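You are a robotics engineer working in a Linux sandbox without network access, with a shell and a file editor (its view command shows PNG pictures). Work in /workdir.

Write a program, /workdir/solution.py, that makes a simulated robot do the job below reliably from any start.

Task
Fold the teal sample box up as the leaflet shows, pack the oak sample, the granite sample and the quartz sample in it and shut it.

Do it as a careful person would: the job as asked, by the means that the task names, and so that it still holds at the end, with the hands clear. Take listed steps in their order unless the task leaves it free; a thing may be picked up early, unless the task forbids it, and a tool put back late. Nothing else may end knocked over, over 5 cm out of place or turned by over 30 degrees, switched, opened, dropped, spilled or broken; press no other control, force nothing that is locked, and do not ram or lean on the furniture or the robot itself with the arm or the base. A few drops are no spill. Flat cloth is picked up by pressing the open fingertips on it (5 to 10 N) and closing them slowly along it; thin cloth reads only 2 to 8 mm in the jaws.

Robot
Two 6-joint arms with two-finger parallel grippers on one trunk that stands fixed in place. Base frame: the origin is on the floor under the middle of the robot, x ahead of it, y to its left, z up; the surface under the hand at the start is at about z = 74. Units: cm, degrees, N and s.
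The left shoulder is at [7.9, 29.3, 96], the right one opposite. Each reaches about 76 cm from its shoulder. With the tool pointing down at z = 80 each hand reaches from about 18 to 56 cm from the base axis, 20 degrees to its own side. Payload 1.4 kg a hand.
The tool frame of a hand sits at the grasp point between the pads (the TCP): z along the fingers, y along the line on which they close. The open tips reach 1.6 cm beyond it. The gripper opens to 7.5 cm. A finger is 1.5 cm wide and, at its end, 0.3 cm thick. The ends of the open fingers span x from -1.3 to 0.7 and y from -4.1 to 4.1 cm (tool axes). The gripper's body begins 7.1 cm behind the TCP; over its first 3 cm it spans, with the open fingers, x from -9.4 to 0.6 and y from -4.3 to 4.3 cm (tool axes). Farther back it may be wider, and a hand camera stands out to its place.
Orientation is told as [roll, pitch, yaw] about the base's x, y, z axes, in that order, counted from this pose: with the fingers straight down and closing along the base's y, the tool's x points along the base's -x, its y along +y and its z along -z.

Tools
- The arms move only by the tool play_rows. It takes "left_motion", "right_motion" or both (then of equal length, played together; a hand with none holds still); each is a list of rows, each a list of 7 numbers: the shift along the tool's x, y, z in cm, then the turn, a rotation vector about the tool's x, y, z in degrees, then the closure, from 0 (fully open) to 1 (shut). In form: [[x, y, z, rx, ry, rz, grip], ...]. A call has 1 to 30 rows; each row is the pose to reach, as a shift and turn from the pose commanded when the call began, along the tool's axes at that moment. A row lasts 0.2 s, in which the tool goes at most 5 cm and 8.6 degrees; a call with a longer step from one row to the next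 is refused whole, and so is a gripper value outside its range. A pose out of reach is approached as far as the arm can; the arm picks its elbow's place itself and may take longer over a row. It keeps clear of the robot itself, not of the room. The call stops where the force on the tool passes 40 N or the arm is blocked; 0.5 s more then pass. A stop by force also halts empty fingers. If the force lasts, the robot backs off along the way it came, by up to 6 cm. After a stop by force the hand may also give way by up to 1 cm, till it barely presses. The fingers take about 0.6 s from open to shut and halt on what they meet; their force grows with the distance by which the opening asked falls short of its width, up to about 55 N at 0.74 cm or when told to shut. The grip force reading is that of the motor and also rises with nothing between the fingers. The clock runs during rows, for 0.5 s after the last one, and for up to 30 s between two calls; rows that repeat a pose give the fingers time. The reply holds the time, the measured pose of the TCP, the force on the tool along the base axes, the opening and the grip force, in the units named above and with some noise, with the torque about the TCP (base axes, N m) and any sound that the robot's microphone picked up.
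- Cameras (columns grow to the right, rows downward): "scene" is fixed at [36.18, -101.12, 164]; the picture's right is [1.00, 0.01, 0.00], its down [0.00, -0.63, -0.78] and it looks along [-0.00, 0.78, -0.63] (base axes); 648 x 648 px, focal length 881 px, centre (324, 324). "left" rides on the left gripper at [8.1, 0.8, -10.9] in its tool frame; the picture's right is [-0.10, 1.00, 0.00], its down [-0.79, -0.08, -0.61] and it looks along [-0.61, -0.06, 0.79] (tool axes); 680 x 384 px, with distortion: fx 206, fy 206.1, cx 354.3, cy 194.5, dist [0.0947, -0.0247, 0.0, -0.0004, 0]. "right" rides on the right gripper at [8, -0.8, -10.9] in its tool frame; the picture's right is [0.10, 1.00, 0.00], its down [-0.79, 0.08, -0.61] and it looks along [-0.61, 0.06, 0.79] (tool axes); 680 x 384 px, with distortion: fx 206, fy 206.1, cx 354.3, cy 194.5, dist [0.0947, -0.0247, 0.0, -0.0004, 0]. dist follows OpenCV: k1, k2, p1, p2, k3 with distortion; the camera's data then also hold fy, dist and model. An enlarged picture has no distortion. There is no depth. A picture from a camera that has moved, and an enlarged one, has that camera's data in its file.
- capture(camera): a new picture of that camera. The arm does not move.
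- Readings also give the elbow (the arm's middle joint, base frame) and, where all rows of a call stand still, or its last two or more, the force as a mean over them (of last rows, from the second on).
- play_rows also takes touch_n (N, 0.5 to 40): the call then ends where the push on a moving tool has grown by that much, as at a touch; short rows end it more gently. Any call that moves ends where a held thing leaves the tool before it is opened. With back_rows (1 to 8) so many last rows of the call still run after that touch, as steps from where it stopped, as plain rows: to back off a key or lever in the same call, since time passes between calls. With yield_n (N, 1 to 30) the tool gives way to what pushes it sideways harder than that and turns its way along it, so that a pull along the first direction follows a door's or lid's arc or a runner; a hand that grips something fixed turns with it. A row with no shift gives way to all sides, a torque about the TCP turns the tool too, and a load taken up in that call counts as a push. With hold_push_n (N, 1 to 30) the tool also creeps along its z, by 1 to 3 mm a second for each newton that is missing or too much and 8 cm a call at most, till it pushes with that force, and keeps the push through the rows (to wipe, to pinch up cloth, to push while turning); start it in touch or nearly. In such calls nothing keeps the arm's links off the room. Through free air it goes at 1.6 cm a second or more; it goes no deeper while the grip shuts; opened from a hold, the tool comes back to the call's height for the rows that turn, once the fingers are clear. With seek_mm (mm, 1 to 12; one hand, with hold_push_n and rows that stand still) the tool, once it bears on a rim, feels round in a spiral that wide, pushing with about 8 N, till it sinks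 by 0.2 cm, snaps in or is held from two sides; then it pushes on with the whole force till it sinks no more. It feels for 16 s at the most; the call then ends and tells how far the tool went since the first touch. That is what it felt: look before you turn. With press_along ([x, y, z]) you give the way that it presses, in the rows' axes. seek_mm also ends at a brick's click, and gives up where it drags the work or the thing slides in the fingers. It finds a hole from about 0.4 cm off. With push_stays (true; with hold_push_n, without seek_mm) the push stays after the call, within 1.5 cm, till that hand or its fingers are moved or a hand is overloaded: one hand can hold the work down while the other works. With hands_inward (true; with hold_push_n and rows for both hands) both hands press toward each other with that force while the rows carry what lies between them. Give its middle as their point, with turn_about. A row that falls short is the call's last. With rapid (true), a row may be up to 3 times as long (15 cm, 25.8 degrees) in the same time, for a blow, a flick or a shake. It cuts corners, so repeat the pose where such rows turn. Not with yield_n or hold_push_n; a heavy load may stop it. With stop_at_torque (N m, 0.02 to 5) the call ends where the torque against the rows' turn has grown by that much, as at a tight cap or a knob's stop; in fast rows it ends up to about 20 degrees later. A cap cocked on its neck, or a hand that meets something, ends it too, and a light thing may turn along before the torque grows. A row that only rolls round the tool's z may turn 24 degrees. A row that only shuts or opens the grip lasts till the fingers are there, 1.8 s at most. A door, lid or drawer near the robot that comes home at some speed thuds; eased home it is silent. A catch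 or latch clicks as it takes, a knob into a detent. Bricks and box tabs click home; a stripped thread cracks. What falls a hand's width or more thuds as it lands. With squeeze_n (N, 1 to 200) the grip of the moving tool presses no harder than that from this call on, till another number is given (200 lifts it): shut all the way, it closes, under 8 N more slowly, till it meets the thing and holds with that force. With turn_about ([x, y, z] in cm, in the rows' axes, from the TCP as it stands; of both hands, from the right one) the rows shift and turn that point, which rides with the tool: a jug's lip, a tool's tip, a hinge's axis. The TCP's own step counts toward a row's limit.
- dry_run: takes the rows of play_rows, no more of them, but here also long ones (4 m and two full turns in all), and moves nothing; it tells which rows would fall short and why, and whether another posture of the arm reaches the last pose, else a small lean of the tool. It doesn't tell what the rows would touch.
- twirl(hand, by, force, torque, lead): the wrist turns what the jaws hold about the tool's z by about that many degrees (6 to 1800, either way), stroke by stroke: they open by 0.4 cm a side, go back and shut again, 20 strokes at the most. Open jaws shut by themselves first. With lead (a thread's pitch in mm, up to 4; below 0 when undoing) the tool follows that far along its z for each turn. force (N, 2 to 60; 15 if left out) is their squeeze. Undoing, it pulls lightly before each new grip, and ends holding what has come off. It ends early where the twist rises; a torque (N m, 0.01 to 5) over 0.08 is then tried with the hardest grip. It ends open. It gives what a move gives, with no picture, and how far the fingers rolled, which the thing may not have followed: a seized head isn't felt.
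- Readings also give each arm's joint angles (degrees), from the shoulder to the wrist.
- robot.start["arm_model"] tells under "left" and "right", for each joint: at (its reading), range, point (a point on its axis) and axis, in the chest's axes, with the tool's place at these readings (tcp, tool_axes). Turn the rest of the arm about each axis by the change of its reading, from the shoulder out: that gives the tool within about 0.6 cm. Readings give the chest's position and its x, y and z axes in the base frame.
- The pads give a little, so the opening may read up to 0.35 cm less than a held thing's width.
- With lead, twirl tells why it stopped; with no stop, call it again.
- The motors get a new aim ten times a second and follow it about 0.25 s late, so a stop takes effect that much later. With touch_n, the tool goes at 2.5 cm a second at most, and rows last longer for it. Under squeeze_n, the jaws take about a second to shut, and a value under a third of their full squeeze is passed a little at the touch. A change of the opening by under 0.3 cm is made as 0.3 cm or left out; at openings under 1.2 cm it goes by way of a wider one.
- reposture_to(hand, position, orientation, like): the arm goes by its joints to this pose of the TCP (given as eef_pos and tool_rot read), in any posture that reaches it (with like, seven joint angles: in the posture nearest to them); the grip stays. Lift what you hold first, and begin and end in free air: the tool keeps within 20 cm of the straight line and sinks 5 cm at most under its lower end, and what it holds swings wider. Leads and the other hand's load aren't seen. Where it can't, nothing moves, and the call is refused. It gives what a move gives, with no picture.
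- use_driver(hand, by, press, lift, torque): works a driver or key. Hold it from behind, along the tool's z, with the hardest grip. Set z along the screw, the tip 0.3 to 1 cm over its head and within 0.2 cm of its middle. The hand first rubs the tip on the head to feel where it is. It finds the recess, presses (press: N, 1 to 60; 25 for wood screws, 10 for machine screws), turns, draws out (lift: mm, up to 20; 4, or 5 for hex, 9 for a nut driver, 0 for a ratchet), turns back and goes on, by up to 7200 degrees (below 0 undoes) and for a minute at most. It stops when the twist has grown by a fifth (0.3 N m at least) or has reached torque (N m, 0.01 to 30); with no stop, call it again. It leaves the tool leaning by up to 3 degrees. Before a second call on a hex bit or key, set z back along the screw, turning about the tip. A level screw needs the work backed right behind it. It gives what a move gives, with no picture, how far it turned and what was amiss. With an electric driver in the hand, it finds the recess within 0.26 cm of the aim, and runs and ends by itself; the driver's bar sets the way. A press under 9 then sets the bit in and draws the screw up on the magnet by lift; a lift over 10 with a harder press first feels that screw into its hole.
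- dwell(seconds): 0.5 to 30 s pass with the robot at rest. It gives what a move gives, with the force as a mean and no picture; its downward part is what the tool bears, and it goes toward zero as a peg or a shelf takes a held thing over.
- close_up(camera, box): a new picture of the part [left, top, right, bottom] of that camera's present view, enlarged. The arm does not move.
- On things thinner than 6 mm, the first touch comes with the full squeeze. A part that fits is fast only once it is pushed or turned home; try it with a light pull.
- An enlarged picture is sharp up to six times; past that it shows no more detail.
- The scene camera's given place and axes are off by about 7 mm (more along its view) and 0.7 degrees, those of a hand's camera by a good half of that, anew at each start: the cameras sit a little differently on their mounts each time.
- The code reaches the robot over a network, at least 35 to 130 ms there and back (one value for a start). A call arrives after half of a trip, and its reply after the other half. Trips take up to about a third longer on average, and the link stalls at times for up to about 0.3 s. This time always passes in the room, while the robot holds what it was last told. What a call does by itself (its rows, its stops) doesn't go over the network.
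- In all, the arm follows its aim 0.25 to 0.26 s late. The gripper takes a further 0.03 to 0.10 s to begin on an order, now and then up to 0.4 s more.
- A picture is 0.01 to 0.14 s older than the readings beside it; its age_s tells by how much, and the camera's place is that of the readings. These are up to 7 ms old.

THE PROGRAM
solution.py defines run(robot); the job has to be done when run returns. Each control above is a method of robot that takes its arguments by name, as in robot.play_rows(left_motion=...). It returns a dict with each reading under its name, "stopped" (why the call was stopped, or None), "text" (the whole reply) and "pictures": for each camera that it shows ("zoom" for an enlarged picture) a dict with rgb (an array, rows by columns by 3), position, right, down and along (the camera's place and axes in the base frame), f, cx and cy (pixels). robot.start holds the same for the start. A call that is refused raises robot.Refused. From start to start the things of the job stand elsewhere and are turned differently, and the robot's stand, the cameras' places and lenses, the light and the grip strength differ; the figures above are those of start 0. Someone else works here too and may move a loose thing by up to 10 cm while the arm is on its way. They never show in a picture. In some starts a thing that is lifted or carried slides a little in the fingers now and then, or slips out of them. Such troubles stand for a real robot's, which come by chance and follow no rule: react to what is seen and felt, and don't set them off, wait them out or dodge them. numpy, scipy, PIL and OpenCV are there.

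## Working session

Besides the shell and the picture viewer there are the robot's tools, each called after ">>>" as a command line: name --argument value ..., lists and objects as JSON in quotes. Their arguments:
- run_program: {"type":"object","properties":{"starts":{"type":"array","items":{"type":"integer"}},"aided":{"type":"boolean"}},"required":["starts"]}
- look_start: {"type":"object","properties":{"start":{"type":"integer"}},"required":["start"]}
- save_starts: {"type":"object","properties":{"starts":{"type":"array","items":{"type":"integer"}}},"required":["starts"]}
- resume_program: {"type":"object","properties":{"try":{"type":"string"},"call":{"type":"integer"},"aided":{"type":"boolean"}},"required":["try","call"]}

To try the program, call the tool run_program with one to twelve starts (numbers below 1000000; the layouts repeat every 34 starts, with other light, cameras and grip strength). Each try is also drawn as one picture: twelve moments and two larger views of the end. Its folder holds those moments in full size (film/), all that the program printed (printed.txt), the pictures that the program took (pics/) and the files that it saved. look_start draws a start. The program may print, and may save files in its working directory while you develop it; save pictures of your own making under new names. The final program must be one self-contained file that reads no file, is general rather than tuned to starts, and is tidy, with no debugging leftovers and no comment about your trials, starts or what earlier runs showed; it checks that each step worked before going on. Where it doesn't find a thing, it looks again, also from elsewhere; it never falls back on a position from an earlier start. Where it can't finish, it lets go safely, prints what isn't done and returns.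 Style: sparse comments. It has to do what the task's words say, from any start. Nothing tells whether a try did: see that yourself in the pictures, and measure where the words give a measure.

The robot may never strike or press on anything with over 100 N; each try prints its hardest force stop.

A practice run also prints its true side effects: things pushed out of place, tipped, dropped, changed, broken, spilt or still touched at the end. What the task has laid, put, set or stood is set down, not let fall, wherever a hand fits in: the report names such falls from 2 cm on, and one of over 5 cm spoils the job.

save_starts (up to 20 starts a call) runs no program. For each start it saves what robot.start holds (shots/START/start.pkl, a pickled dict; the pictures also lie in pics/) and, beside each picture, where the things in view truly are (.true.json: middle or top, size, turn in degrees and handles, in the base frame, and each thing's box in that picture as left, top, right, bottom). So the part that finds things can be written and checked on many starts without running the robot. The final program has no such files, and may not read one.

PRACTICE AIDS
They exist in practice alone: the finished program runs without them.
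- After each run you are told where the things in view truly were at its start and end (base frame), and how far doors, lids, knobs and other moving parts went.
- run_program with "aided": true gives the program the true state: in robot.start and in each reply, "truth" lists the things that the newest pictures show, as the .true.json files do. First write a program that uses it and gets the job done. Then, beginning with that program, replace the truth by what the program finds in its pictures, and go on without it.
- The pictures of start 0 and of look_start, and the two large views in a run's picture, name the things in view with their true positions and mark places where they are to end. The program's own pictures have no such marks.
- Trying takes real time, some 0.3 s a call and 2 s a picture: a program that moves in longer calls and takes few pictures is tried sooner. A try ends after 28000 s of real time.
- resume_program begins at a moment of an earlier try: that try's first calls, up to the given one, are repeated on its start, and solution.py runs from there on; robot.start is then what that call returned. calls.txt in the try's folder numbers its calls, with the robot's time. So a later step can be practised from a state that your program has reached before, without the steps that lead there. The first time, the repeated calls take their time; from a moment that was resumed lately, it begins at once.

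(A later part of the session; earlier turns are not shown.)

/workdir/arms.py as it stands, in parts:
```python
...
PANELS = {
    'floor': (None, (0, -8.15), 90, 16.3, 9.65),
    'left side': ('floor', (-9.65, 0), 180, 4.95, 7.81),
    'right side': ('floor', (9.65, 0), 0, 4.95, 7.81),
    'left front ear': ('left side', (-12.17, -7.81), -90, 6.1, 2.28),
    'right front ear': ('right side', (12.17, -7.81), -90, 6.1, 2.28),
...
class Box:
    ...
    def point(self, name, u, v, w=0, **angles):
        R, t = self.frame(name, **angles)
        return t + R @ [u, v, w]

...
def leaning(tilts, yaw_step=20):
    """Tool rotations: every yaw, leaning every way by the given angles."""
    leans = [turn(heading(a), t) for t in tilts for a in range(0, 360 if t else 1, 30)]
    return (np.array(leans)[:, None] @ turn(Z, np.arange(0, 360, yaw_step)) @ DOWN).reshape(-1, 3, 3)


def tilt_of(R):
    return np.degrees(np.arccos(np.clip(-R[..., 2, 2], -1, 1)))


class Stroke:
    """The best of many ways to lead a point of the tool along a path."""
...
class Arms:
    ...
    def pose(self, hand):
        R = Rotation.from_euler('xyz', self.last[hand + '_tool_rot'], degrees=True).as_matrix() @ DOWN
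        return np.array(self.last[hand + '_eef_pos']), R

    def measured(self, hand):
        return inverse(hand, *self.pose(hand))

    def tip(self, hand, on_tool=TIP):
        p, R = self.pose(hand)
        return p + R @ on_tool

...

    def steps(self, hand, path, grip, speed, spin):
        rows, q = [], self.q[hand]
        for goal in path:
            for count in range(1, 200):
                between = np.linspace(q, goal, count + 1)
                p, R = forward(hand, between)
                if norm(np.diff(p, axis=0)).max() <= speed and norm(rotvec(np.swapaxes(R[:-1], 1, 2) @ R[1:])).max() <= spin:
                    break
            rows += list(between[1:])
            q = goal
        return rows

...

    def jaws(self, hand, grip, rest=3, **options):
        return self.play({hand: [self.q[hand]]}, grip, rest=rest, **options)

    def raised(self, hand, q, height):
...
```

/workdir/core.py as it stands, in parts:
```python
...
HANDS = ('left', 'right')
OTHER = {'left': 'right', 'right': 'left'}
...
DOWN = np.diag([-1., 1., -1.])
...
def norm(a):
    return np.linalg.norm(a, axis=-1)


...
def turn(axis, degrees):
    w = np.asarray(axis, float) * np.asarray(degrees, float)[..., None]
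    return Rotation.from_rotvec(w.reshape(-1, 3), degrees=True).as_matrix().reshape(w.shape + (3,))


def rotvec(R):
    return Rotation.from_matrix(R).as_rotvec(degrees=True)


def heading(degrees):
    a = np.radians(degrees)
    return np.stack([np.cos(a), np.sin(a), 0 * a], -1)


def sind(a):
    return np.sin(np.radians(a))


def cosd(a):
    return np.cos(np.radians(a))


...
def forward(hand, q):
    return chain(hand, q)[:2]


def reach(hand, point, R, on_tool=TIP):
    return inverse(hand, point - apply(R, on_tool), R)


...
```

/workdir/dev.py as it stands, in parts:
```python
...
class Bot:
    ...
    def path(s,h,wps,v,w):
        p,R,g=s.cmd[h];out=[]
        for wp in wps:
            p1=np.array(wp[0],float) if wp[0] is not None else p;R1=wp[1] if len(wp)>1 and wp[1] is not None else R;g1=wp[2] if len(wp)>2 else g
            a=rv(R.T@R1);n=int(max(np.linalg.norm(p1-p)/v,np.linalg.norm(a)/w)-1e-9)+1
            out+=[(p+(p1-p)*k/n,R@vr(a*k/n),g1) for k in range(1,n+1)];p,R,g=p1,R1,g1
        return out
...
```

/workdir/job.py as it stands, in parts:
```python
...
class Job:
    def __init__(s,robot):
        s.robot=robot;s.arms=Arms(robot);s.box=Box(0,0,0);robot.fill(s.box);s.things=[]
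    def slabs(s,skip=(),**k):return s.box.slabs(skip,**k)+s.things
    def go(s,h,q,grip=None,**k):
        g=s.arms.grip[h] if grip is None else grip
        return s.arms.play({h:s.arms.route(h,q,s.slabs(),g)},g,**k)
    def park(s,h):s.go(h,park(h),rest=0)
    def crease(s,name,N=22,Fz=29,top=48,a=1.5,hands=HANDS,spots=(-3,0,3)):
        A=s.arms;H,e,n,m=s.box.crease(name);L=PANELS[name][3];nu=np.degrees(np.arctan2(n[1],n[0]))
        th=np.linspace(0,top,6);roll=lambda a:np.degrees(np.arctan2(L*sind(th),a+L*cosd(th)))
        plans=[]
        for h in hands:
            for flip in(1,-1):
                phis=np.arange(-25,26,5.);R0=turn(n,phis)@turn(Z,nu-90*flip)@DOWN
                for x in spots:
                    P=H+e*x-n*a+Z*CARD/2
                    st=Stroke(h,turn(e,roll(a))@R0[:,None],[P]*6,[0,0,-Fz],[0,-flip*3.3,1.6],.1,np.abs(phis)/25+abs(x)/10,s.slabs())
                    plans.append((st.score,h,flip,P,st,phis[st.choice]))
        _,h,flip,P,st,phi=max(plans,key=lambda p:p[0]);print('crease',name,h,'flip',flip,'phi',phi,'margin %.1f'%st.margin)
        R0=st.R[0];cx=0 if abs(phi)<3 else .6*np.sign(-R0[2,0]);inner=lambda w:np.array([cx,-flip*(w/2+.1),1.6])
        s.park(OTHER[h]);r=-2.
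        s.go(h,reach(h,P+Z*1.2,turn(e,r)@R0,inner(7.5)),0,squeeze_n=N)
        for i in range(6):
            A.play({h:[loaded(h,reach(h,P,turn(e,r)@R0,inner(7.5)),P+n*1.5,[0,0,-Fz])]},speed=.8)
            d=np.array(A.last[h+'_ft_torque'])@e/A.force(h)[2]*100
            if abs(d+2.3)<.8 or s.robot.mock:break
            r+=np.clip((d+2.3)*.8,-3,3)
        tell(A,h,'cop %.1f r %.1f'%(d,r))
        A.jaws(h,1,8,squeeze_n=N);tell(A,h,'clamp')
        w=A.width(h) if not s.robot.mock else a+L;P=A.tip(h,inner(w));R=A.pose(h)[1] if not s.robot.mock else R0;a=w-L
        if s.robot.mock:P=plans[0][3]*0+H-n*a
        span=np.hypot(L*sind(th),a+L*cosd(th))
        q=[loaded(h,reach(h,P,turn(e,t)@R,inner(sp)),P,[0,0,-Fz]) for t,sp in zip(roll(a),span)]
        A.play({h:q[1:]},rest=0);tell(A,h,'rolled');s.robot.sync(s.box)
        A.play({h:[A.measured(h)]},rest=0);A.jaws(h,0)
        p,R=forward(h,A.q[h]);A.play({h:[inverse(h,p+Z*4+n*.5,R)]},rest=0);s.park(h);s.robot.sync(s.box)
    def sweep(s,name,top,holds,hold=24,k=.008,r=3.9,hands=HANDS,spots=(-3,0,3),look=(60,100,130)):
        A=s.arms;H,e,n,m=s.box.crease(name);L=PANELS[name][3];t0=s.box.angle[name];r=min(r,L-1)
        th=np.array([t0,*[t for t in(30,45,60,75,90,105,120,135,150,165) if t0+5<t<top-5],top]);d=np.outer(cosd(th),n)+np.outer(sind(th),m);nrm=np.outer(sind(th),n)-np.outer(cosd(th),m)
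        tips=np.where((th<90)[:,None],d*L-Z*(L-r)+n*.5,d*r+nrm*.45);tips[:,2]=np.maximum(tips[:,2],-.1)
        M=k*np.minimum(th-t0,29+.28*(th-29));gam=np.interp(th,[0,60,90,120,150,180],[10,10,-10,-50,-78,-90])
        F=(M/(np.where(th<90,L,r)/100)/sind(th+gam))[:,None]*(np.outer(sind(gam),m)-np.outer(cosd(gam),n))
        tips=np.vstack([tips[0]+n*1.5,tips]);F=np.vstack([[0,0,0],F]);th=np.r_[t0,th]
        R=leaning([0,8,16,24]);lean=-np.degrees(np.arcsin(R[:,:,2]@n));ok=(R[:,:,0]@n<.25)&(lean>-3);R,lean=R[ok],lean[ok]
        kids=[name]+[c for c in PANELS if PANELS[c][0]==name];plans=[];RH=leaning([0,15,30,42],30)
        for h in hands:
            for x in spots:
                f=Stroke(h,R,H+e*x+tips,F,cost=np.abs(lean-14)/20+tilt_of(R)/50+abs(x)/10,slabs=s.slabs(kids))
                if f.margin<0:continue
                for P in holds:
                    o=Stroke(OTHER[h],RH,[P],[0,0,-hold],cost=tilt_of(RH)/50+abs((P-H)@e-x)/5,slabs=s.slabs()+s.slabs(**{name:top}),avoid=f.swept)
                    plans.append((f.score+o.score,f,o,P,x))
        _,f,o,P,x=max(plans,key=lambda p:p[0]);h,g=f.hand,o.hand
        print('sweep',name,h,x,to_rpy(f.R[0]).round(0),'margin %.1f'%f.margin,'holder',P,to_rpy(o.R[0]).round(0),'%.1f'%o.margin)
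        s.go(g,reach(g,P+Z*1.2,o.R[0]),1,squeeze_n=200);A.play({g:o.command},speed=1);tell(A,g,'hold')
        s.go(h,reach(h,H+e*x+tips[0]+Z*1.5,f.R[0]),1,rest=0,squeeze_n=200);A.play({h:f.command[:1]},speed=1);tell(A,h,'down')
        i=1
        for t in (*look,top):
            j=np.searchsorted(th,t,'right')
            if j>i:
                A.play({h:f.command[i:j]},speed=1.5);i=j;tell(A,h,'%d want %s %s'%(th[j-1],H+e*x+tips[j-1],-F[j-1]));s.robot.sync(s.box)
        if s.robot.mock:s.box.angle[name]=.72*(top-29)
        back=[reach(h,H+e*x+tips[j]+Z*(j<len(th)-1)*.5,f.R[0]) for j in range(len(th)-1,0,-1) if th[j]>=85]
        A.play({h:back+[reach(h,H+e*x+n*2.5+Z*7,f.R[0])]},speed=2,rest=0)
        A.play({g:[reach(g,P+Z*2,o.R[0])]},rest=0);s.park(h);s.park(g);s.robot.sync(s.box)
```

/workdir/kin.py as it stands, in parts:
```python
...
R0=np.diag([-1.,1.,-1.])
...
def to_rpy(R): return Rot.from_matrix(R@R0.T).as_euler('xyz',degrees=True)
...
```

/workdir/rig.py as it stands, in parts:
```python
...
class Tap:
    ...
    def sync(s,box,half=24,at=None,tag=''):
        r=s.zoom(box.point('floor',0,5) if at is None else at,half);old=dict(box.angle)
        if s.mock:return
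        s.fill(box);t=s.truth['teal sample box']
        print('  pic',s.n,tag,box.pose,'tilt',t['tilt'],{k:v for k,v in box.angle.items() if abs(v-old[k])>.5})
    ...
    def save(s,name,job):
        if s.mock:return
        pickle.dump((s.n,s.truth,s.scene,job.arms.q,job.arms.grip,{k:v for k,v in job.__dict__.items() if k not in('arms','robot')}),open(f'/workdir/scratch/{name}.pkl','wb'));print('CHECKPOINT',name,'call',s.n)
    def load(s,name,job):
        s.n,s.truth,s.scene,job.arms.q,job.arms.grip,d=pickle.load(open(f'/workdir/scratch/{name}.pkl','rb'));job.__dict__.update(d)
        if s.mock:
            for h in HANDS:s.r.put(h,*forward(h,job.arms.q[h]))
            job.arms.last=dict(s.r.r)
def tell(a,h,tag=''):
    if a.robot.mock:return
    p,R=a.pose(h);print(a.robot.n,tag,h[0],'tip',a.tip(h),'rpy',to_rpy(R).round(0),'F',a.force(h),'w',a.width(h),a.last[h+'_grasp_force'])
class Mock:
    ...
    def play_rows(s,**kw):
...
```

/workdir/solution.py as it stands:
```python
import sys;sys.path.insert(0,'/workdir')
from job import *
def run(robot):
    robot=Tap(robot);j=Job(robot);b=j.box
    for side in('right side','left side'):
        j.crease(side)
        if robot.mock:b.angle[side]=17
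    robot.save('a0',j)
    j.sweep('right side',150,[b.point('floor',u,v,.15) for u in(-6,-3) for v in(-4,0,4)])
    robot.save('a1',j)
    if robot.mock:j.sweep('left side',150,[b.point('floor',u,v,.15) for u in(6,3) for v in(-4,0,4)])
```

View /workdir/scratch/m0.png

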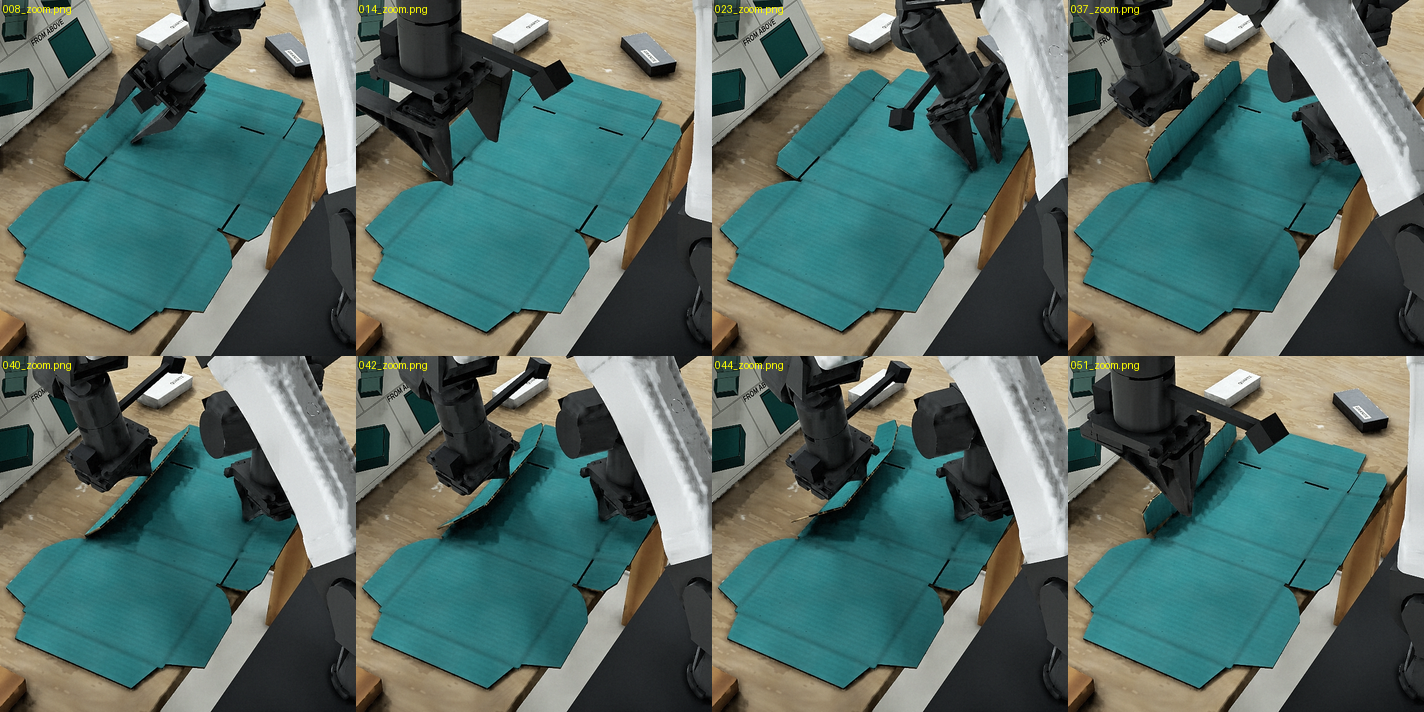

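>>> run_program --starts '[2]' --aided true

```text
start 2: the program ran to its end; ended at 105 s after 49 calls; force stops 0; side effects: none; picture: runs/029_start2/film.png
truly, at the start (base frame, cm): teal sample box middle [38.0, 2.9, 74.1], turned 4.0 degrees; oak sample middle [39.7, 46.0, 75.0], turned 92.0 degrees; teal sample box inside top [37.9, 3.1, 74.3], turned 4.0 degrees; granite sample middle [36.8, -26.3, 75.0], turned 143.0 degrees; quartz sample middle [57.8, -21.0, 75.0], turned -96.0 degrees; teal sample box left front ear middle [26.6, -8.6, 74.1], turned to -0.0 degrees (shut 90.0, open 0.0); teal sample box left back ear middle [25.2, 12.6, 74.1], turned to 0.0 degrees (shut 90.0, open 0.0); teal sample box back wall middle [37.2, 13.5, 74.1], turned to -0.0 degrees (shut 90.0, open 0.0); teal sample box inner wall middle [39.1, -13.2, 74.1], turned to -0.0 degrees (shut 90.0, open 0.0); teal sample box wall top middle [38.9, -10.4, 74.1], turned to -0.0 degrees (shut 90.0, open 0.0); teal sample box front wall middle [38.7, -7.7, 74.1], turned to -0.0 degrees (shut 90.0, open 0.0); teal sample box left side middle [25.9, 2.1, 74.1], turned to 0.0 degrees (shut 90.0, open 0.0); teal sample box left lid wing middle [25.4, 23.2, 74.1], turned to 0.0 degrees (shut 90.0, open 0.0); teal sample box lid middle [36.5, 23.6, 74.1], turned to 0.0 degrees (shut 90.0, open 0.0); teal sample box right back ear middle [49.3, 14.3, 74.1], turned to 0.0 degrees (shut 90.0, open 0.0); teal sample box right lid wing middle [47.6, 24.7, 74.1], turned to 0.0 degrees (shut 90.0, open 0.0)
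truly, at the end (base frame, cm): teal sample box middle [36.8, 2.8, 74.2], turned 3.0 degrees; oak sample middle [39.7, 46.0, 75.0], turned 92.0 degrees; teal sample box inside top [36.8, 3.0, 74.3], turned 3.0 degrees; granite sample middle [36.8, -26.3, 75.0], turned 143.0 degrees; quartz sample middle [57.8, -21.0, 75.0], turned -96.0 degrees; teal sample box lid flap middle [35.1, 33.2, 74.2], turned to 0.0 degrees (shut 90.0, open 0.0); teal sample box lid middle [35.6, 23.5, 74.2], turned to -0.0 degrees (shut 90.0, open 0.0); teal sample box left lid wing middle [24.5, 23.2, 74.2], turned to 0.0 degrees (shut 90.0, open 0.0); teal sample box right lid wing middle [46.7, 24.5, 74.2], turned to 0.0 degrees (shut 90.0, open 0.0); teal sample box back wall middle [36.2, 13.4, 74.2], turned to 0.0 degrees (shut 90.0, open 0.0); teal sample box inner wall middle [37.8, -13.3, 74.2], turned to -0.0 degrees (shut 90.0, open 0.0); teal sample box left back ear middle [24.3, 12.7, 75.1], turned to 0.0 degrees (shut 90.0, open 0.0); teal sample box right back ear middle [46.5, 14.0, 76.5], turned to -6.0 degrees (shut 90.0, open 0.0); teal sample box wall top middle [37.6, -10.6, 74.2], turned to -0.0 degrees (shut 90.0, open 0.0); teal sample box left front ear middle [25.5, -8.6, 75.1], turned to 0.2 degrees (shut 90.0, open 0.0); teal sample box front wall middle [37.4, -7.8, 74.2], turned to 0.1 degrees (shut 90.0, open 0.0)
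truly, parts that move: teal sample box left front ear turns from 90 (shut) to 0 (open) degrees: -0 at the start, -0 to 0.2 on the way, 0.2 at the end; teal sample box left back ear turns from 90 (shut) to 0 (open) degrees: 0 at the start, 0 to 0 on the way, 0 at the end; teal sample box back wall turns from 90 (shut) to 0 (open) degrees: -0 at the start, -0 to 0.1 on the way, 0 at the end; teal sample box inner wall turns from 90 (shut) to 0 (open) degrees: -0 at the start, -0 to -0 on the way, -0 at the end; teal sample box wall top turns from 90 (shut) to 0 (open) degrees: -0 at the start, -0 to -0 on the way, -0 at the end; teal sample box front wall turns from 90 (shut) to 0 (open) degrees: -0 at the start, -0 to 0.2 on the way, 0.1 at the end; teal sample box left side turns from 90 (shut) to 0 (open) degrees: 0 at the start, 0 to 50 on the way, 21.9 at the end; teal sample box left lid wing turns from 90 (shut) to 0 (open) degrees: 0 at the start, 0 to 0 on the way, 0 at the end
crease right side left flip 1 phi 0.0 margin 2.4
8 cop -3.8 r -2.6 l tip [49.4  6.9 74. ] rpy [ -2.   0. -86.] F [ 1.7 -0.1 29.1] w 7.5 0.0
9 clamp l tip [49.   6.8 74. ] rpy [ -3.   0. -86.] F [-0.1  0.6 28.9] w 6.32 20.2
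10 rolled l tip [47.4  6.8 74.5] rpy [ 32.  -0. -86.] F [ 0.2 -0.3 25.8] w 2.98 0.1
  pic 11  [37.4  2.8  4. ] tilt 0 {'right side': 17.9}
  pic 16  [36.5  2.8  3. ] tilt 0 {}
crease left side left flip -1 phi -10.0 margin 1.0
24 cop -3.7 r -8.9 l tip [23.8  5.2 74. ] rpy [  6.   9. -85.] F [-1.8  0.1 30.6] w 7.5 0.2
25 clamp l tip [24.8  5.3 74. ] rpy [  9.   9. -85.] F [-0.5  0.  29.9] w 5.46 21.5
26 rolled l tip [25.4  5.1 75.9] rpy [-34.   7. -91.] F [-1.1  2.  28.1] w 4.56 3.8
  pic 27  [36.7  2.8  3. ] tilt 0 {'left side': 44.6}
  pic 32  [36.8  2.8  3. ] tilt 0 {'left side': 21.9}
CHECKPOINT a0 call 32
sweep right side left 0 [-1.  8. 80.] margin 2.5 holder [30.8  2.5 74.3] [ 13.   7. 151.] 2.2
34 hold r tip [30.2  2.8 74.3] rpy [ 13.   6. 150.] F [ 0.1 -0.4 25.2] w 0.0 42.9
36 down l tip [53.6  3.7 75.3] rpy [-2.  8. 80.] F [-0.3  0.4  0.4] w 0.0 42.0
37 60 want [49.4  3.5 77.4] [ 6.4  0.3 -1.1] l tip [48.5  3.9 77. ] rpy [ 1.  8. 80.] F [6.4 0.1 0.4] w 0.0 42.4
  pic 38  [36.8  2.8  3. ] tilt 0 {'right side': 69.6}
39 90 want [46.9  3.3 78.1] [9.4 0.5 1.7] l tip [43.6  3.8 76.7] rpy [ 6.  8. 79.] F [ 6.1 -0.6  0.4] w 0.0 42.3
  pic 40  [36.8  2.8  3. ] tilt 0 {'right side': 134.9, 'right front ear': -1.3, 'right back ear': -1.3}
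41 120 want [44.9  3.2 77.8] [7.6 0.4 9.1] l tip [43.3  3.8 76.3] rpy [ 3.  7. 80.] F [ 7.5 -0.7  5.5] w 0.0 42.4
  pic 42  [36.8  2.8  3. ] tilt 0 {'right side': 140.2, 'right front ear': -11.6, 'right back ear': -11.6}
43 150 want [43.3  3.1 76.5] [ 2.8  0.1 13.3] l tip [43.3  3.9 76. ] rpy [-1.  7. 80.] F [ 3.2  1.2 12.2] w 0.0 42.1
  pic 44  [36.8  2.8  3. ] tilt 0 {'right side': 143.5, 'right front ear': -19.8, 'right back ear': -19.7}
  pic 49  [36.8  2.8  3. ] tilt 0 {'right side': 81.4, 'right front ear': -6.0, 'right back ear': -6.0}
CHECKPOINT a1 call 49
```

```bash
cd /workdir
cat > scratch/st.py <<'E'
import numpy as np
from scipy.optimize import fsolve
k=.008*1.15*100
def M(t,r=0):return k*min(t-r,16+.365*(t-16)) if t>16 or r else k*t
def geo(a,r=3.7):
    c=np.cumsum(a);d=np.c_[np.cos(np.radians(c)),np.sin(np.radians(c))];h=np.cumsum(np.vstack([[0,0],d*[[4.92],[.68],[r]]]),0);return h,c
for t1,t3 in[(10,11),(25,16),(40,20),(55,24),(70,29),(82,35),(88,42),(90,48),(90,55),(90,62),(90,70),(90,80)]:
    def res(x):
        h,c=geo([t1,x[0],t3]);F=x[1:];m=[(h[3]-h[i])[0]*F[1]-(h[3]-h[i])[1]*F[0] for i in range(3)]
        return [m[0]-M(t1),m[1]-M(x[0],7),m[2]-M(t3,7)]
    x=fsolve(res,[t3,-2,1]);h,c=geo([t1,x[0],t3]);ang=np.degrees(np.arctan2(x[2],x[1]))%360
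    print(t1,x[0].round(),t3,'tot',c[2].round(),'pt',h[3].round(1),'F',x[1:].round(1),'off normal',((ang-c[2]-90+180)%360-180).round())
E
python scratch/st.py
```

```text
10 12.0 11 tot 33.0 pt [8.6 3.1] F [-0.4  0.9] off normal -10.0
25 18.0 16 tot 59.0 pt [6.9 5.7] F [-2.1  0.8] off normal 10.0
40 22.0 20 tot 82.0 pt [4.6 7.4] F [-3.3 -0.4] off normal 15.0
55 27.0 24 tot 106.0 pt [1.9 8.3] F [-3.8 -2. ] off normal 12.0
70 38.0 29 tot 137.0 pt [-1.3  7.8] F [-3.6 -3.7] off normal -2.0
82 46.0 35 tot 163.0 pt [-3.3  6.5] F [-3.2 -5. ] off normal -16.0
88 56.0 42 tot 186.0 pt [-4.1  5. ] F [-2.4 -6.6] off normal -26.0
90 64.0 48 tot 202.0 pt [-4.   3.8] F [-1.7 -8.2] off normal -34.0
90 77.0 55 tot 222.0 pt [-3.4  2.6] F [ -0.9 -10.9] off normal -47.0
90 93.0 62 tot 245.0 pt [-2.3  1.5] F [  0.4 -17.7] off normal -63.0
90 84.0 70 tot 244.0 pt [-2.3  1.7] F [  0.4 -17.1] off normal -63.0
90 73.0 80 tot 243.0 pt [-2.3  1.8] F [  0.5 -16.8] off normal -62.0/workdir/scratch/st.py:11: RuntimeWarning: The iteration is not making good progress, as measured by the 
 improvement from the last ten iterations.
  x=fsolve(res,[t3,-2,1]);h,c=geo([t1,x[0],t3]);ang=np.degrees(np.arctan2(x[2],x[1]))%360
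/workdir/scratch/st.py:11: RuntimeWarning: The iteration is not making good progress, as measured by the 
 improvement from the last five Jacobian evaluations.
  x=fsolve(res,[t3,-2,1]);h,c=geo([t1,x[0],t3]);ang=np.degrees(np.arctan2(x[2],x[1]))%360
```

```bash
cd /workdir; python - <<'E'
s=open('arms.py').read()
old=s[s.index("    def steps(self"):s.index("    def jaws(")]
new='''    def steps(self, hand, path, grips, speed, spin):
        rows, now = [], np.r_[self.q[hand], self.grip[hand] if np.ndim(grips) else grips]
        for goal in np.c_[path, np.broadcast_to(grips, len(path))]:
            for count in range(1, 200):
                between = np.linspace(now, goal, count + 1)
                p, R = forward(hand, between[:, :6])
                if norm(np.diff(p, axis=0)).max() <= speed and norm(rotvec(np.swapaxes(R[:-1], 1, 2) @ R[1:])).max() <= spin:
                    break
            rows += list(between[1:])
            now = goal
        return rows

    def play(self, paths, grip=None, speed=4., spin=8., rest=2, **options):
        """Leads the hands through lists of joint angles; False if a stop or a limit cut it short."""
        rows = {h: self.steps(h, path, self.grip[h] if grip is None else grip, speed, spin) for h, path in paths.items()}
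        count = max(map(len, rows.values())) + rest
        rows = {h: np.array(r + r[-1:] * (count - len(r))) for h, r in rows.items()}
        for first in range(0, count, 30):
            part, motion = {h: r[first:first + 30] for h, r in rows.items()}, {}
            for h, r in part.items():
                (p0, R0), (p, R) = forward(h, self.q[h]), forward(h, r[:, :6])
                motion[h + '_motion'] = np.c_[(p - p0) @ R0, rotvec(R0.T @ R), r[:, 6].clip(0, 1)].tolist()
            self.last = self.robot.play_rows(**motion, **options)
            cut = self.last['stopped'] or 'short by' in self.last['text']
            for h, r in part.items():
                self.q[h], self.grip[h] = self.measured(h) if cut else r[-1, :6], r[-1, 6]
            if cut:
                return False
        return True

'''
open('arms.py','w').write(s.replace(old,new))
s=open('job.py').read()
s=s.replace("def crease(s,name,N=22,Fz=29,top=48,a=1.5,hands=HANDS,spots=(-3,0,3)):","def crease(s,name,N=22,Fz=29,top=40,a=1.5,hands=HANDS,spots=(-3,0,3),L=None):").replace("L=PANELS[name][3];nu=","L=L or PANELS[name][3];nu=")
s=s[:s.index("    def sweep(")]+'''    def pair(s,R,paths,F,cost,skip,holds,hold,moved=(),hands=HANDS,**kw):
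        plans=[];RH=leaning([0,15,30,42],30)
        for h in hands:
            for c,pts in paths:
                f=Stroke(h,R,pts,F,cost=cost+c,slabs=s.slabs(skip),**kw)
                if f.margin<-.5:continue
                line=np.asarray(F)[np.argmax(norm(np.asarray(F)[:,:2]))];line=np.cross(line,Z)/norm(line[:2])
                for P in holds:
                    o=Stroke(OTHER[h],RH,[P],[0,0,-hold],cost=tilt_of(RH)/50+abs((P-pts[len(pts)//2])@line)/8,slabs=s.slabs()+list(moved),avoid=f.swept)
                    plans.append((f.score+o.score,f,o,P,pts))
        _,f,o,P,pts=max(plans,key=lambda p:p[0]);h,g=f.hand,o.hand;A=s.arms
        print(' pair',h,pts[0],to_rpy(f.R[0]).round(0),'margin %.1f'%f.margin,'holder',P,to_rpy(o.R[0]).round(0),'%.1f'%o.margin)
        s.go(g,reach(g,P+Z*1.2,o.R[0]),1,squeeze_n=200,rest=0);A.play({g:o.command},speed=1);tell(A,g,'hold')
        s.held=g,reach(g,P+Z*2,o.R[0])
        return f,pts
    def free(s):
        g,q=s.held;s.arms.play({g:[q]},rest=0);s.park(OTHER[g]);s.park(g);s.robot.sync(s.box)
    def moment(s,th,t0,k):return 100*k*np.maximum(np.minimum(th-t0,16+.365*(th-16)),0)
    def sweep(s,name,top,holds,hold=20,k=.006,r=3.9,spots=(-3,0,3),look=(90,)):
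        A=s.arms;H,e,n,m=s.box.crease(name);L=PANELS[name][3];t0=s.box.angle[name];r=min(r,L-1)
        th=np.array([t0,*[t for t in(30,45,60,75,90,105,120,135,150,165) if t0+5<t<top-5],top]);d=np.outer(cosd(th),n)+np.outer(sind(th),m);nrm=np.outer(sind(th),n)-np.outer(cosd(th),m)
        tips=np.where((th<90)[:,None],d*L-Z*(L-r)+n*.5,d*r+nrm*.45);tips[:,2]=np.maximum(tips[:,2],-.1)
        gam=np.interp(th,[0,60,90,120,150,180],[10,10,-10,-50,-78,-90]);M=s.moment(th,t0,k)*np.interp(th,[120,150],[1,1.6])
        F=(M/np.where(th<90,L,r)/sind(th+gam))[:,None]*(np.outer(sind(gam),m)-np.outer(cosd(gam),n))
        tips=np.vstack([tips[0]+n*1.3,tips]);F=np.vstack([[0,0,0],F]);th=np.r_[t0,th]
        R=leaning([0,8,16,24]);lean=-np.degrees(np.arcsin(R[:,:,2]@n));ok=(R[:,:,0]@n<.25)&(lean>-3);R,lean=R[ok],lean[ok]
        kids=[name]+[c for c in PANELS if PANELS[c][0]==name];print('sweep',name)
        f,pts=s.pair(R,[(abs(x)/10,H+e*x+tips) for x in spots],F,np.abs(lean-14)/20+tilt_of(R)/50,kids,holds,hold,s.slabs(**{name:top}));h=f.hand
        s.go(h,reach(h,pts[0]+Z*1.5,f.R[0]),1,squeeze_n=200);lag=A.tip(h)-pts[0]-Z*1.5
        A.play({h:[reach(h,pts[0]-Z*.3,f.R[0])]},speed=1);tell(A,h,'down')
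        i=1
        for t in (*look,top):
            j=np.searchsorted(th,t,'right')
            if j>i:
                A.play({h:f.command[i:j]},speed=1.5);i=j;tell(A,h,'%d want %s %s'%(th[j-1],pts[j-1],-F[j-1]));s.robot.sync(s.box)
        if s.robot.mock:s.box.angle[name]=.635*(top-16)
        back=[reach(h,pts[j]+Z*(j<len(th)-1)*.5,f.R[0]) for j in range(len(th)-1,0,-1) if th[j]>=85]
        A.play({h:back+[reach(h,pts[0]-n*(L-1)+Z*7,f.R[0])]},speed=2,rest=0);s.free()
    def ear(s,name,top,holds,k=.0018,r=4.3):
        A=s.arms;H,e,n,m=s.box.crease(name);t0=s.box.angle[name];th=np.r_[t0-20,np.linspace(t0,top,8)]
        d=np.outer(cosd(th),n)+np.outer(sind(th),m);nrm=np.outer(sind(th),n)-np.outer(cosd(th),m)
        tips=H+d*r+nrm*.6;tips[:,2]=tips[:,2]+.3;F=-nrm*(s.moment(th,t0,k)/r)[:,None]
        R=leaning([0,10,20]);cost=tilt_of(R)/15+1.5*np.maximum(R[:,:,0]@nrm[-3],0)+(R[:,:,0]@nrm[-3])*.5;print('ear',name)
        f,pts=s.pair(R,[(0,tips)],F,cost,[name,PANELS[name][0]],holds,12);h=f.hand
        s.go(h,f.q[0],1,squeeze_n=200,rest=0);A.play({h:f.command[1:]},speed=1.5);tell(A,h,'want %s %s'%(pts[-1],-F[-1]));s.robot.sync(s.box)
        A.play({h:list(f.q[::-1][:5])+[reach(h,pts[4]+Z*5,f.R[0])]},speed=2,rest=0);s.free()
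        if s.robot.mock:s.box.angle[name]=.635*(top-16)
    def shift(s,pose,names=('left side','right side')):
        A=s.arms;plans=[];goal=Box(*pose);goal.angle=s.box.angle
        for name in names:
            if s.box.angle[name]<60:continue
            lean=90-s.box.angle[name];mid=np.array(PANELS[name][1]);out=heading(PANELS[name][2])[:2]
            for h in HANDS:
                for x in(-4,0,4):
                    pts=[b.point(name,*(mid+out*2.2+[0,x])) for b in(s.box,goal)];phis=np.tile(np.arange(-30,31,10.),2);flips=np.repeat([90,-90],7)
                    R=np.stack([turn(e,-lean)@turn(n,phis)@turn(Z,np.degrees(np.arctan2(n[1],n[0]))+flips)@DOWN for _,e,n,_ in(s.box.crease(name),goal.crease(name))],1)
                    f=Stroke(h,R,pts,grip=.5,cost=np.abs(phis)/30+abs(x-4)/10);plans.append((f.score,f,name))
        _,f,name=max(plans,key=lambda p:p[0]);h=f.hand;print('shift',name,h,'margin %.1f'%f.margin);s.park(OTHER[h])
        s.go(h,f.q[0],.5);A.jaws(h,1,5,squeeze_n=20);tell(A,h,'grip')
        A.play({h:[A.raised(h,f.q[0],.6),A.raised(h,f.q[1],.6),f.q[1]]},speed=2,spin=4);A.jaws(h,.5,2);s.box.pose[:]=pose
        A.play({h:[A.raised(h,f.q[1],5)]},rest=0);s.park(h);s.robot.sync(s.box)
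    def roll(s,holds,lean=35,span=6.):
        A=s.arms;H,e,n,m=s.box.crease('front wall');nu=np.degrees(np.arctan2(n[1],n[0]))
        # out, up, force out, force up, opening, lean
        T=np.array([[12,-.1,0,0,0,lean],[9.6,0,-1,0,0,lean],[8.8,2.4,-1,.8,0,lean],[7.1,5.3,-2,.6,0,lean],[4.9,7.3,-2.5,-.3,0,lean],
           [4.9,7.3,-2.5,-.3,span,lean],[2.1,8.4,-2.8,-1.5,span,lean],[-1.2,8,-2.7,-2.8,span,lean],[-3.3,6.8,-2.4,-3.8,span,lean],[-4.1,5.1,-2,-5,span,lean],[-4,4,-1.5,-6,5.4,lean],
           [-3.3,2.8,-1.5,-6,4,25],[-2.3,1.8,-1,-5,2.6,14],[-1.3,1.4,-1,-4,1.5,4],[-.9,1.3,-1,-4,0,-2]])
        pts=H+np.outer(T[:,0],n)+np.outer(T[:,1],m);F=np.outer(T[:,2],n)+np.outer(T[:,3],m);grips=1-T[:,4]/7.5;print('roll');plans=[]
        phis=np.arange(-30,31,10.);skip=['front wall','wall top','inner wall','left front ear','right front ear']
        for flip in(1,-1):
            R=turn(e,-T[:,5])@(turn(n,phis)@turn(Z,nu-90*flip)@DOWN)[:,None];on=np.c_[0*grips,-flip*np.maximum(T[:,4],1*(T[:,5]<0))/2,0*grips+1.6]
            plans+=[(Stroke(h,R,pts,F,on,.3,np.abs(phis)/20).score,h,R,on) for h in HANDS]
        _,h,R,on=max(plans,key=lambda p:p[0])
        f,pts=s.pair(R,[(0,pts)],F,np.abs(phis)/20,skip,holds,16,hands=[h],on_tool=on,grip=.3)
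        s.go(h,A.raised(h,f.q[0],1.5),1,squeeze_n=200,rest=0);A.play({h:[A.raised(h,f.q[0],-.3)]},speed=1);tell(A,h,'down')
        for a,b in((1,5),(5,6),(6,10),(10,12),(12,15)):
            A.play({h:f.command[a:b]},grips[a:b],speed=1 if a!=5 else .8,spin=3,squeeze_n=30);tell(A,h,'pusher %s want %s'%(A.tip(h,on[b-1]),pts[b-1]));s.robot.sync(s.box,13,H)
        s.robot.save('a4',s)
        A.jaws(h,.6);A.play({h:[A.raised(h,f.q[-1],7)]},rest=0);s.free()
'''
open('job.py','w').write(s)
E
cat > solution.py <<'E'
import sys;sys.path.insert(0,'/workdir')
from job import *
def run(robot):
    robot=Tap(robot);j=Job(robot);robot.load('a1',j);b=j.box
    fl=lambda us,vs:[b.point('floor',u,v,.15) for u in us for v in vs]
    j.shift((40.5,2.8,3))
    j.sweep('left side',146,fl((6,3),(-4,0,4)))
    robot.save('a2',j)
    for e in('left front ear','right front ear'):j.ear(e,146,fl((-5,0,5),(0,5,11)))
    robot.save('a3',j)
E
sed -i 's/s.box=Box(0,0,0);robot.fill(s.box);/s.box=Box(0,0,0);"teal sample box" in robot.truth and robot.fill(s.box);/' job.py; python rig.py 2
```

```text
shift right side left margin 2.8
sweep left side
 pair right [24.5  2.  74.9] [-0.  0. 80.] margin 2.1 holder [46.3  7.1 74.3] [16. 26. 94.] 1.8
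ear left front ear
 pair right [29.1 -9.5 76.7] [  0.   0. -60.] margin 4.5 holder [35.2  7.5 74.3] [-15.  -0.  -0.] 2.2
ear right front ear
 pair right [53.5 -7.9 76.6] [  0.   0. -80.] margin 1.9 holder [40.5  2.8 74.3] [  15.    0. -120.] 2.4
mock done 4 s
```

```bash
cd /workdir; sed -i 's/tips\[:,2\]=np.maximum(tips\[:,2\],-.1)/tips[0,2]=-.1;tips[:,2]=np.maximum(tips[:,2],-.1)/' job.py; python rig.py 2 | tail -1
```

```text
mock done 4 s
```

>>> resume_program --try "029_start2" --call 49 --aided true

```text
start 2: the program ran to its end; ended at 204 s after 41 calls; force stops 0; side effects: none; picture: runs/030_start2/film.png
truly, at the start (base frame, cm): teal sample box middle [38.0, 2.9, 74.1], turned 4.0 degrees; oak sample middle [39.7, 46.0, 75.0], turned 92.0 degrees; teal sample box inside top [37.9, 3.1, 74.3], turned 4.0 degrees; granite sample middle [36.8, -26.3, 75.0], turned 143.0 degrees; quartz sample middle [57.8, -21.0, 75.0], turned -96.0 degrees; teal sample box left front ear middle [26.6, -8.6, 74.1], turned to -0.0 degrees (shut 90.0, open 0.0); teal sample box left back ear middle [25.2, 12.6, 74.1], turned to 0.0 degrees (shut 90.0, open 0.0); teal sample box back wall middle [37.2, 13.5, 74.1], turned to -0.0 degrees (shut 90.0, open 0.0); teal sample box inner wall middle [39.1, -13.2, 74.1], turned to -0.0 degrees (shut 90.0, open 0.0); teal sample box wall top middle [38.9, -10.4, 74.1], turned to -0.0 degrees (shut 90.0, open 0.0); teal sample box front wall middle [38.7, -7.7, 74.1], turned to -0.0 degrees (shut 90.0, open 0.0); teal sample box left side middle [25.9, 2.1, 74.1], turned to 0.0 degrees (shut 90.0, open 0.0); teal sample box left lid wing middle [25.4, 23.2, 74.1], turned to 0.0 degrees (shut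 90.0, open 0.0); teal sample box lid middle [36.5, 23.6, 74.1], turned to 0.0 degrees (shut 90.0, open 0.0); teal sample box right back ear middle [49.3, 14.3, 74.1], turned to 0.0 degrees (shut 90.0, open 0.0); teal sample box right lid wing middle [47.6, 24.7, 74.1], turned to 0.0 degrees (shut 90.0, open 0.0)
truly, at the end (base frame, cm): teal sample box middle [40.1, 2.5, 74.2], turned 3.0 degrees; oak sample middle [39.7, 46.0, 75.0], turned 92.0 degrees; teal sample box inside top [40.1, 2.7, 74.3], turned 3.0 degrees; granite sample middle [36.8, -26.3, 75.0], turned 143.0 degrees; quartz sample middle [57.8, -21.0, 75.0], turned -96.0 degrees; teal sample box lid flap middle [38.7, 32.8, 74.2], turned to 0.0 degrees (shut 90.0, open 0.0); teal sample box left lid wing middle [28.0, 23.0, 74.2], turned to 0.0 degrees (shut 90.0, open 0.0); teal sample box lid middle [39.1, 23.2, 74.1], turned to -0.0 degrees (shut 90.0, open 0.0); teal sample box left back ear middle [28.8, 12.5, 76.3], turned to -3.6 degrees (shut 90.0, open 0.0); teal sample box back wall middle [39.6, 13.1, 74.2], turned to 0.0 degrees (shut 90.0, open 0.0); teal sample box right lid wing middle [50.2, 24.0, 74.2], turned to 0.0 degrees (shut 90.0, open 0.0); teal sample box inner wall middle [40.9, -13.6, 74.2], turned to 0.0 degrees (shut 90.0, open 0.0); teal sample box wall top middle [40.7, -10.9, 74.2], turned to 0.2 degrees (shut 90.0, open 0.0); teal sample box left front ear middle [32.4, -6.2, 77.6], turned to 79.7 degrees (shut 90.0, open 0.0); teal sample box right back ear middle [50.3, 13.6, 76.4], turned to -6.0 degrees (shut 90.0, open 0.0); teal sample box front wall middle [40.6, -8.1, 74.1], turned to 0.0 degrees (shut 90.0, open 0.0)
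truly, parts that move: teal sample box left front ear turns from 90 (shut) to 0 (open) degrees: -0 at the start, -16.2 to 152 on the way, 79.7 at the end; teal sample box left back ear turns from 90 (shut) to 0 (open) degrees: 0 at the start, -16.1 to 0 on the way, -3.6 at the end; teal sample box back wall turns from 90 (shut) to 0 (open) degrees: -0 at the start, -0.5 to 0.1 on the way, 0 at the end; teal sample box inner wall turns from 90 (shut) to 0 (open) degrees: -0 at the start, -0 to -0 on the way, 0 at the end; teal sample box wall top turns from 90 (shut) to 0 (open) degrees: -0 at the start, -0 to 0.2 on the way, 0.2 at the end; teal sample box front wall turns from 90 (shut) to 0 (open) degrees: -0 at the start, -0 to 0.3 on the way, 0 at the end; teal sample box left side turns from 90 (shut) to 0 (open) degrees: 0 at the start, 0 to 142.3 on the way, 65.2 at the end; teal sample box left lid wing turns from 90 (shut) to 0 (open) degrees: 0 at the start, 0 to 0 on the way, 0 at the end
shift right side left margin 2.8
52 grip l tip [46.7  7.4 76.8] rpy [ -9. -20. -84.] F [-0.9  0.5  0.8] w 0.25 22.6
  pic 57  [40.1  2.6  3. ] tilt 0 {}
sweep left side
 pair right [24.1  1.8 74.1] [-0.  0. 80.] margin 1.7 holder [42.9  6.8 74.3] [16. 26. 94.] 1.8
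59 hold l tip [42.7  7.9 73.8] rpy [16. 22. 93.] F [-1.6  1.8 21.1] w 0.0 38.0
61 down r tip [24.2  2.1 74.4] rpy [-0. -1. 79.] F [-0.   0.3  0.6] w 0.0 42.2
62 90 want [30.   2.1 78.1] [-6.6 -0.3  1.2] r tip [31.4  2.3 77.9] rpy [-3. -1. 80.] F [-4.1 -1.8 -1.6] w 0.0 42.8
  pic 63  [40.1  2.6  3. ] tilt 0 {'left side': 100.4}
64 146 want [33.4  2.3 76.7] [-4.2 -0.2 15. ] r tip [33.8  2.4 76.4] rpy [-1. -1. 80.] F [-4.6 -1.5 12.1] w 0.0 42.4
  pic 65  [40.1  2.5  3. ] tilt 0 {'left side': 142.3, 'left front ear': -16.2, 'left back ear': -16.1}
  pic 70  [40.1  2.5  3. ] tilt 0 {'left side': 75.6, 'left front ear': -3.6, 'left back ear': -3.6}
CHECKPOINT a2 call 70
ear left front ear
 pair right [28.2 -9.6 76.3] [ -0.   0. -60.] margin 3.6 holder [35.1  2.2 74.3] [-27. -14. -27.] 1.9
72 hold l tip [34.7  3.3 74. ] rpy [-24. -13. -27.] F [-0.2  2.  13.4] w 0.0 37.9
74 want [32.9 -2.5 77.6] [ 2.2 -1.4  0.5] r tip [32.1 -2.2 78.1] rpy [ -0.   1. -59.] F [0.7 0.1 0.2] w 0.0 42.4
  pic 75  [40.1  2.5  3. ] tilt 0 {'left side': 65.2, 'left front ear': 152.0}
  pic 80  [40.1  2.5  3. ] tilt 0 {'left front ear': 79.7}
ear right front ear
 pair right [53.1 -8.2 76.6] [  0.   0. -80.] margin 2.0 holder [40.1  2.5 74.3] [  15.   -0. -120.] 2.4
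82 hold l tip [39.   3.1 74.2] rpy [  12.   -1. -120.] F [-1.4  1.  13.3] w 0.0 37.6
84 want [47.5 -1.7 77.4] [-2.1 -1.6  0.3] r tip [49.4 -0.9 78.4] rpy [  4.   1. -80.] F [-2.1 -1.7  0.6] w 0.0 41.9
  pic 85  [40.1  2.5  3. ] tilt 0 {'right side': 69.3, 'right front ear': 155.6}
  pic 90  [40.1  2.5  3. ] tilt 0 {'right side': 71.0, 'right front ear': 82.4}
CHECKPOINT a3 call 90
```

```bash
cd /workdir
cat > solution.py <<'E'
import sys;sys.path.insert(0,'/workdir')
from job import *
def run(robot):
    robot=Tap(robot);j=Job(robot);robot.load('a3',j);b=j.box
    fl=lambda us,vs:[b.point('floor',u,v,.15) for u in us for v in vs]
    j.crease('wall top',top=52,a=.9,L=5.48,spots=(-1,1),N=18,Fz=25)
    robot.save('a3b',j)
    j.roll(fl((-4,0,4),(6,11)))
E
python rig.py 2; ls runs/030_start2/pics | grep png | tail -3
```

```text
crease wall top right flip -1 phi 15.0 margin 2.3
roll
 pair right [ 41.2 -17.6  74.1] [35. -0.  3.] margin 2.3 holder [39.8  8.5 74.3] [-0.  0. 60.] 2.8
mock done 1 s
105_zoom.png
111_zoom.png
117_zoom.png
```

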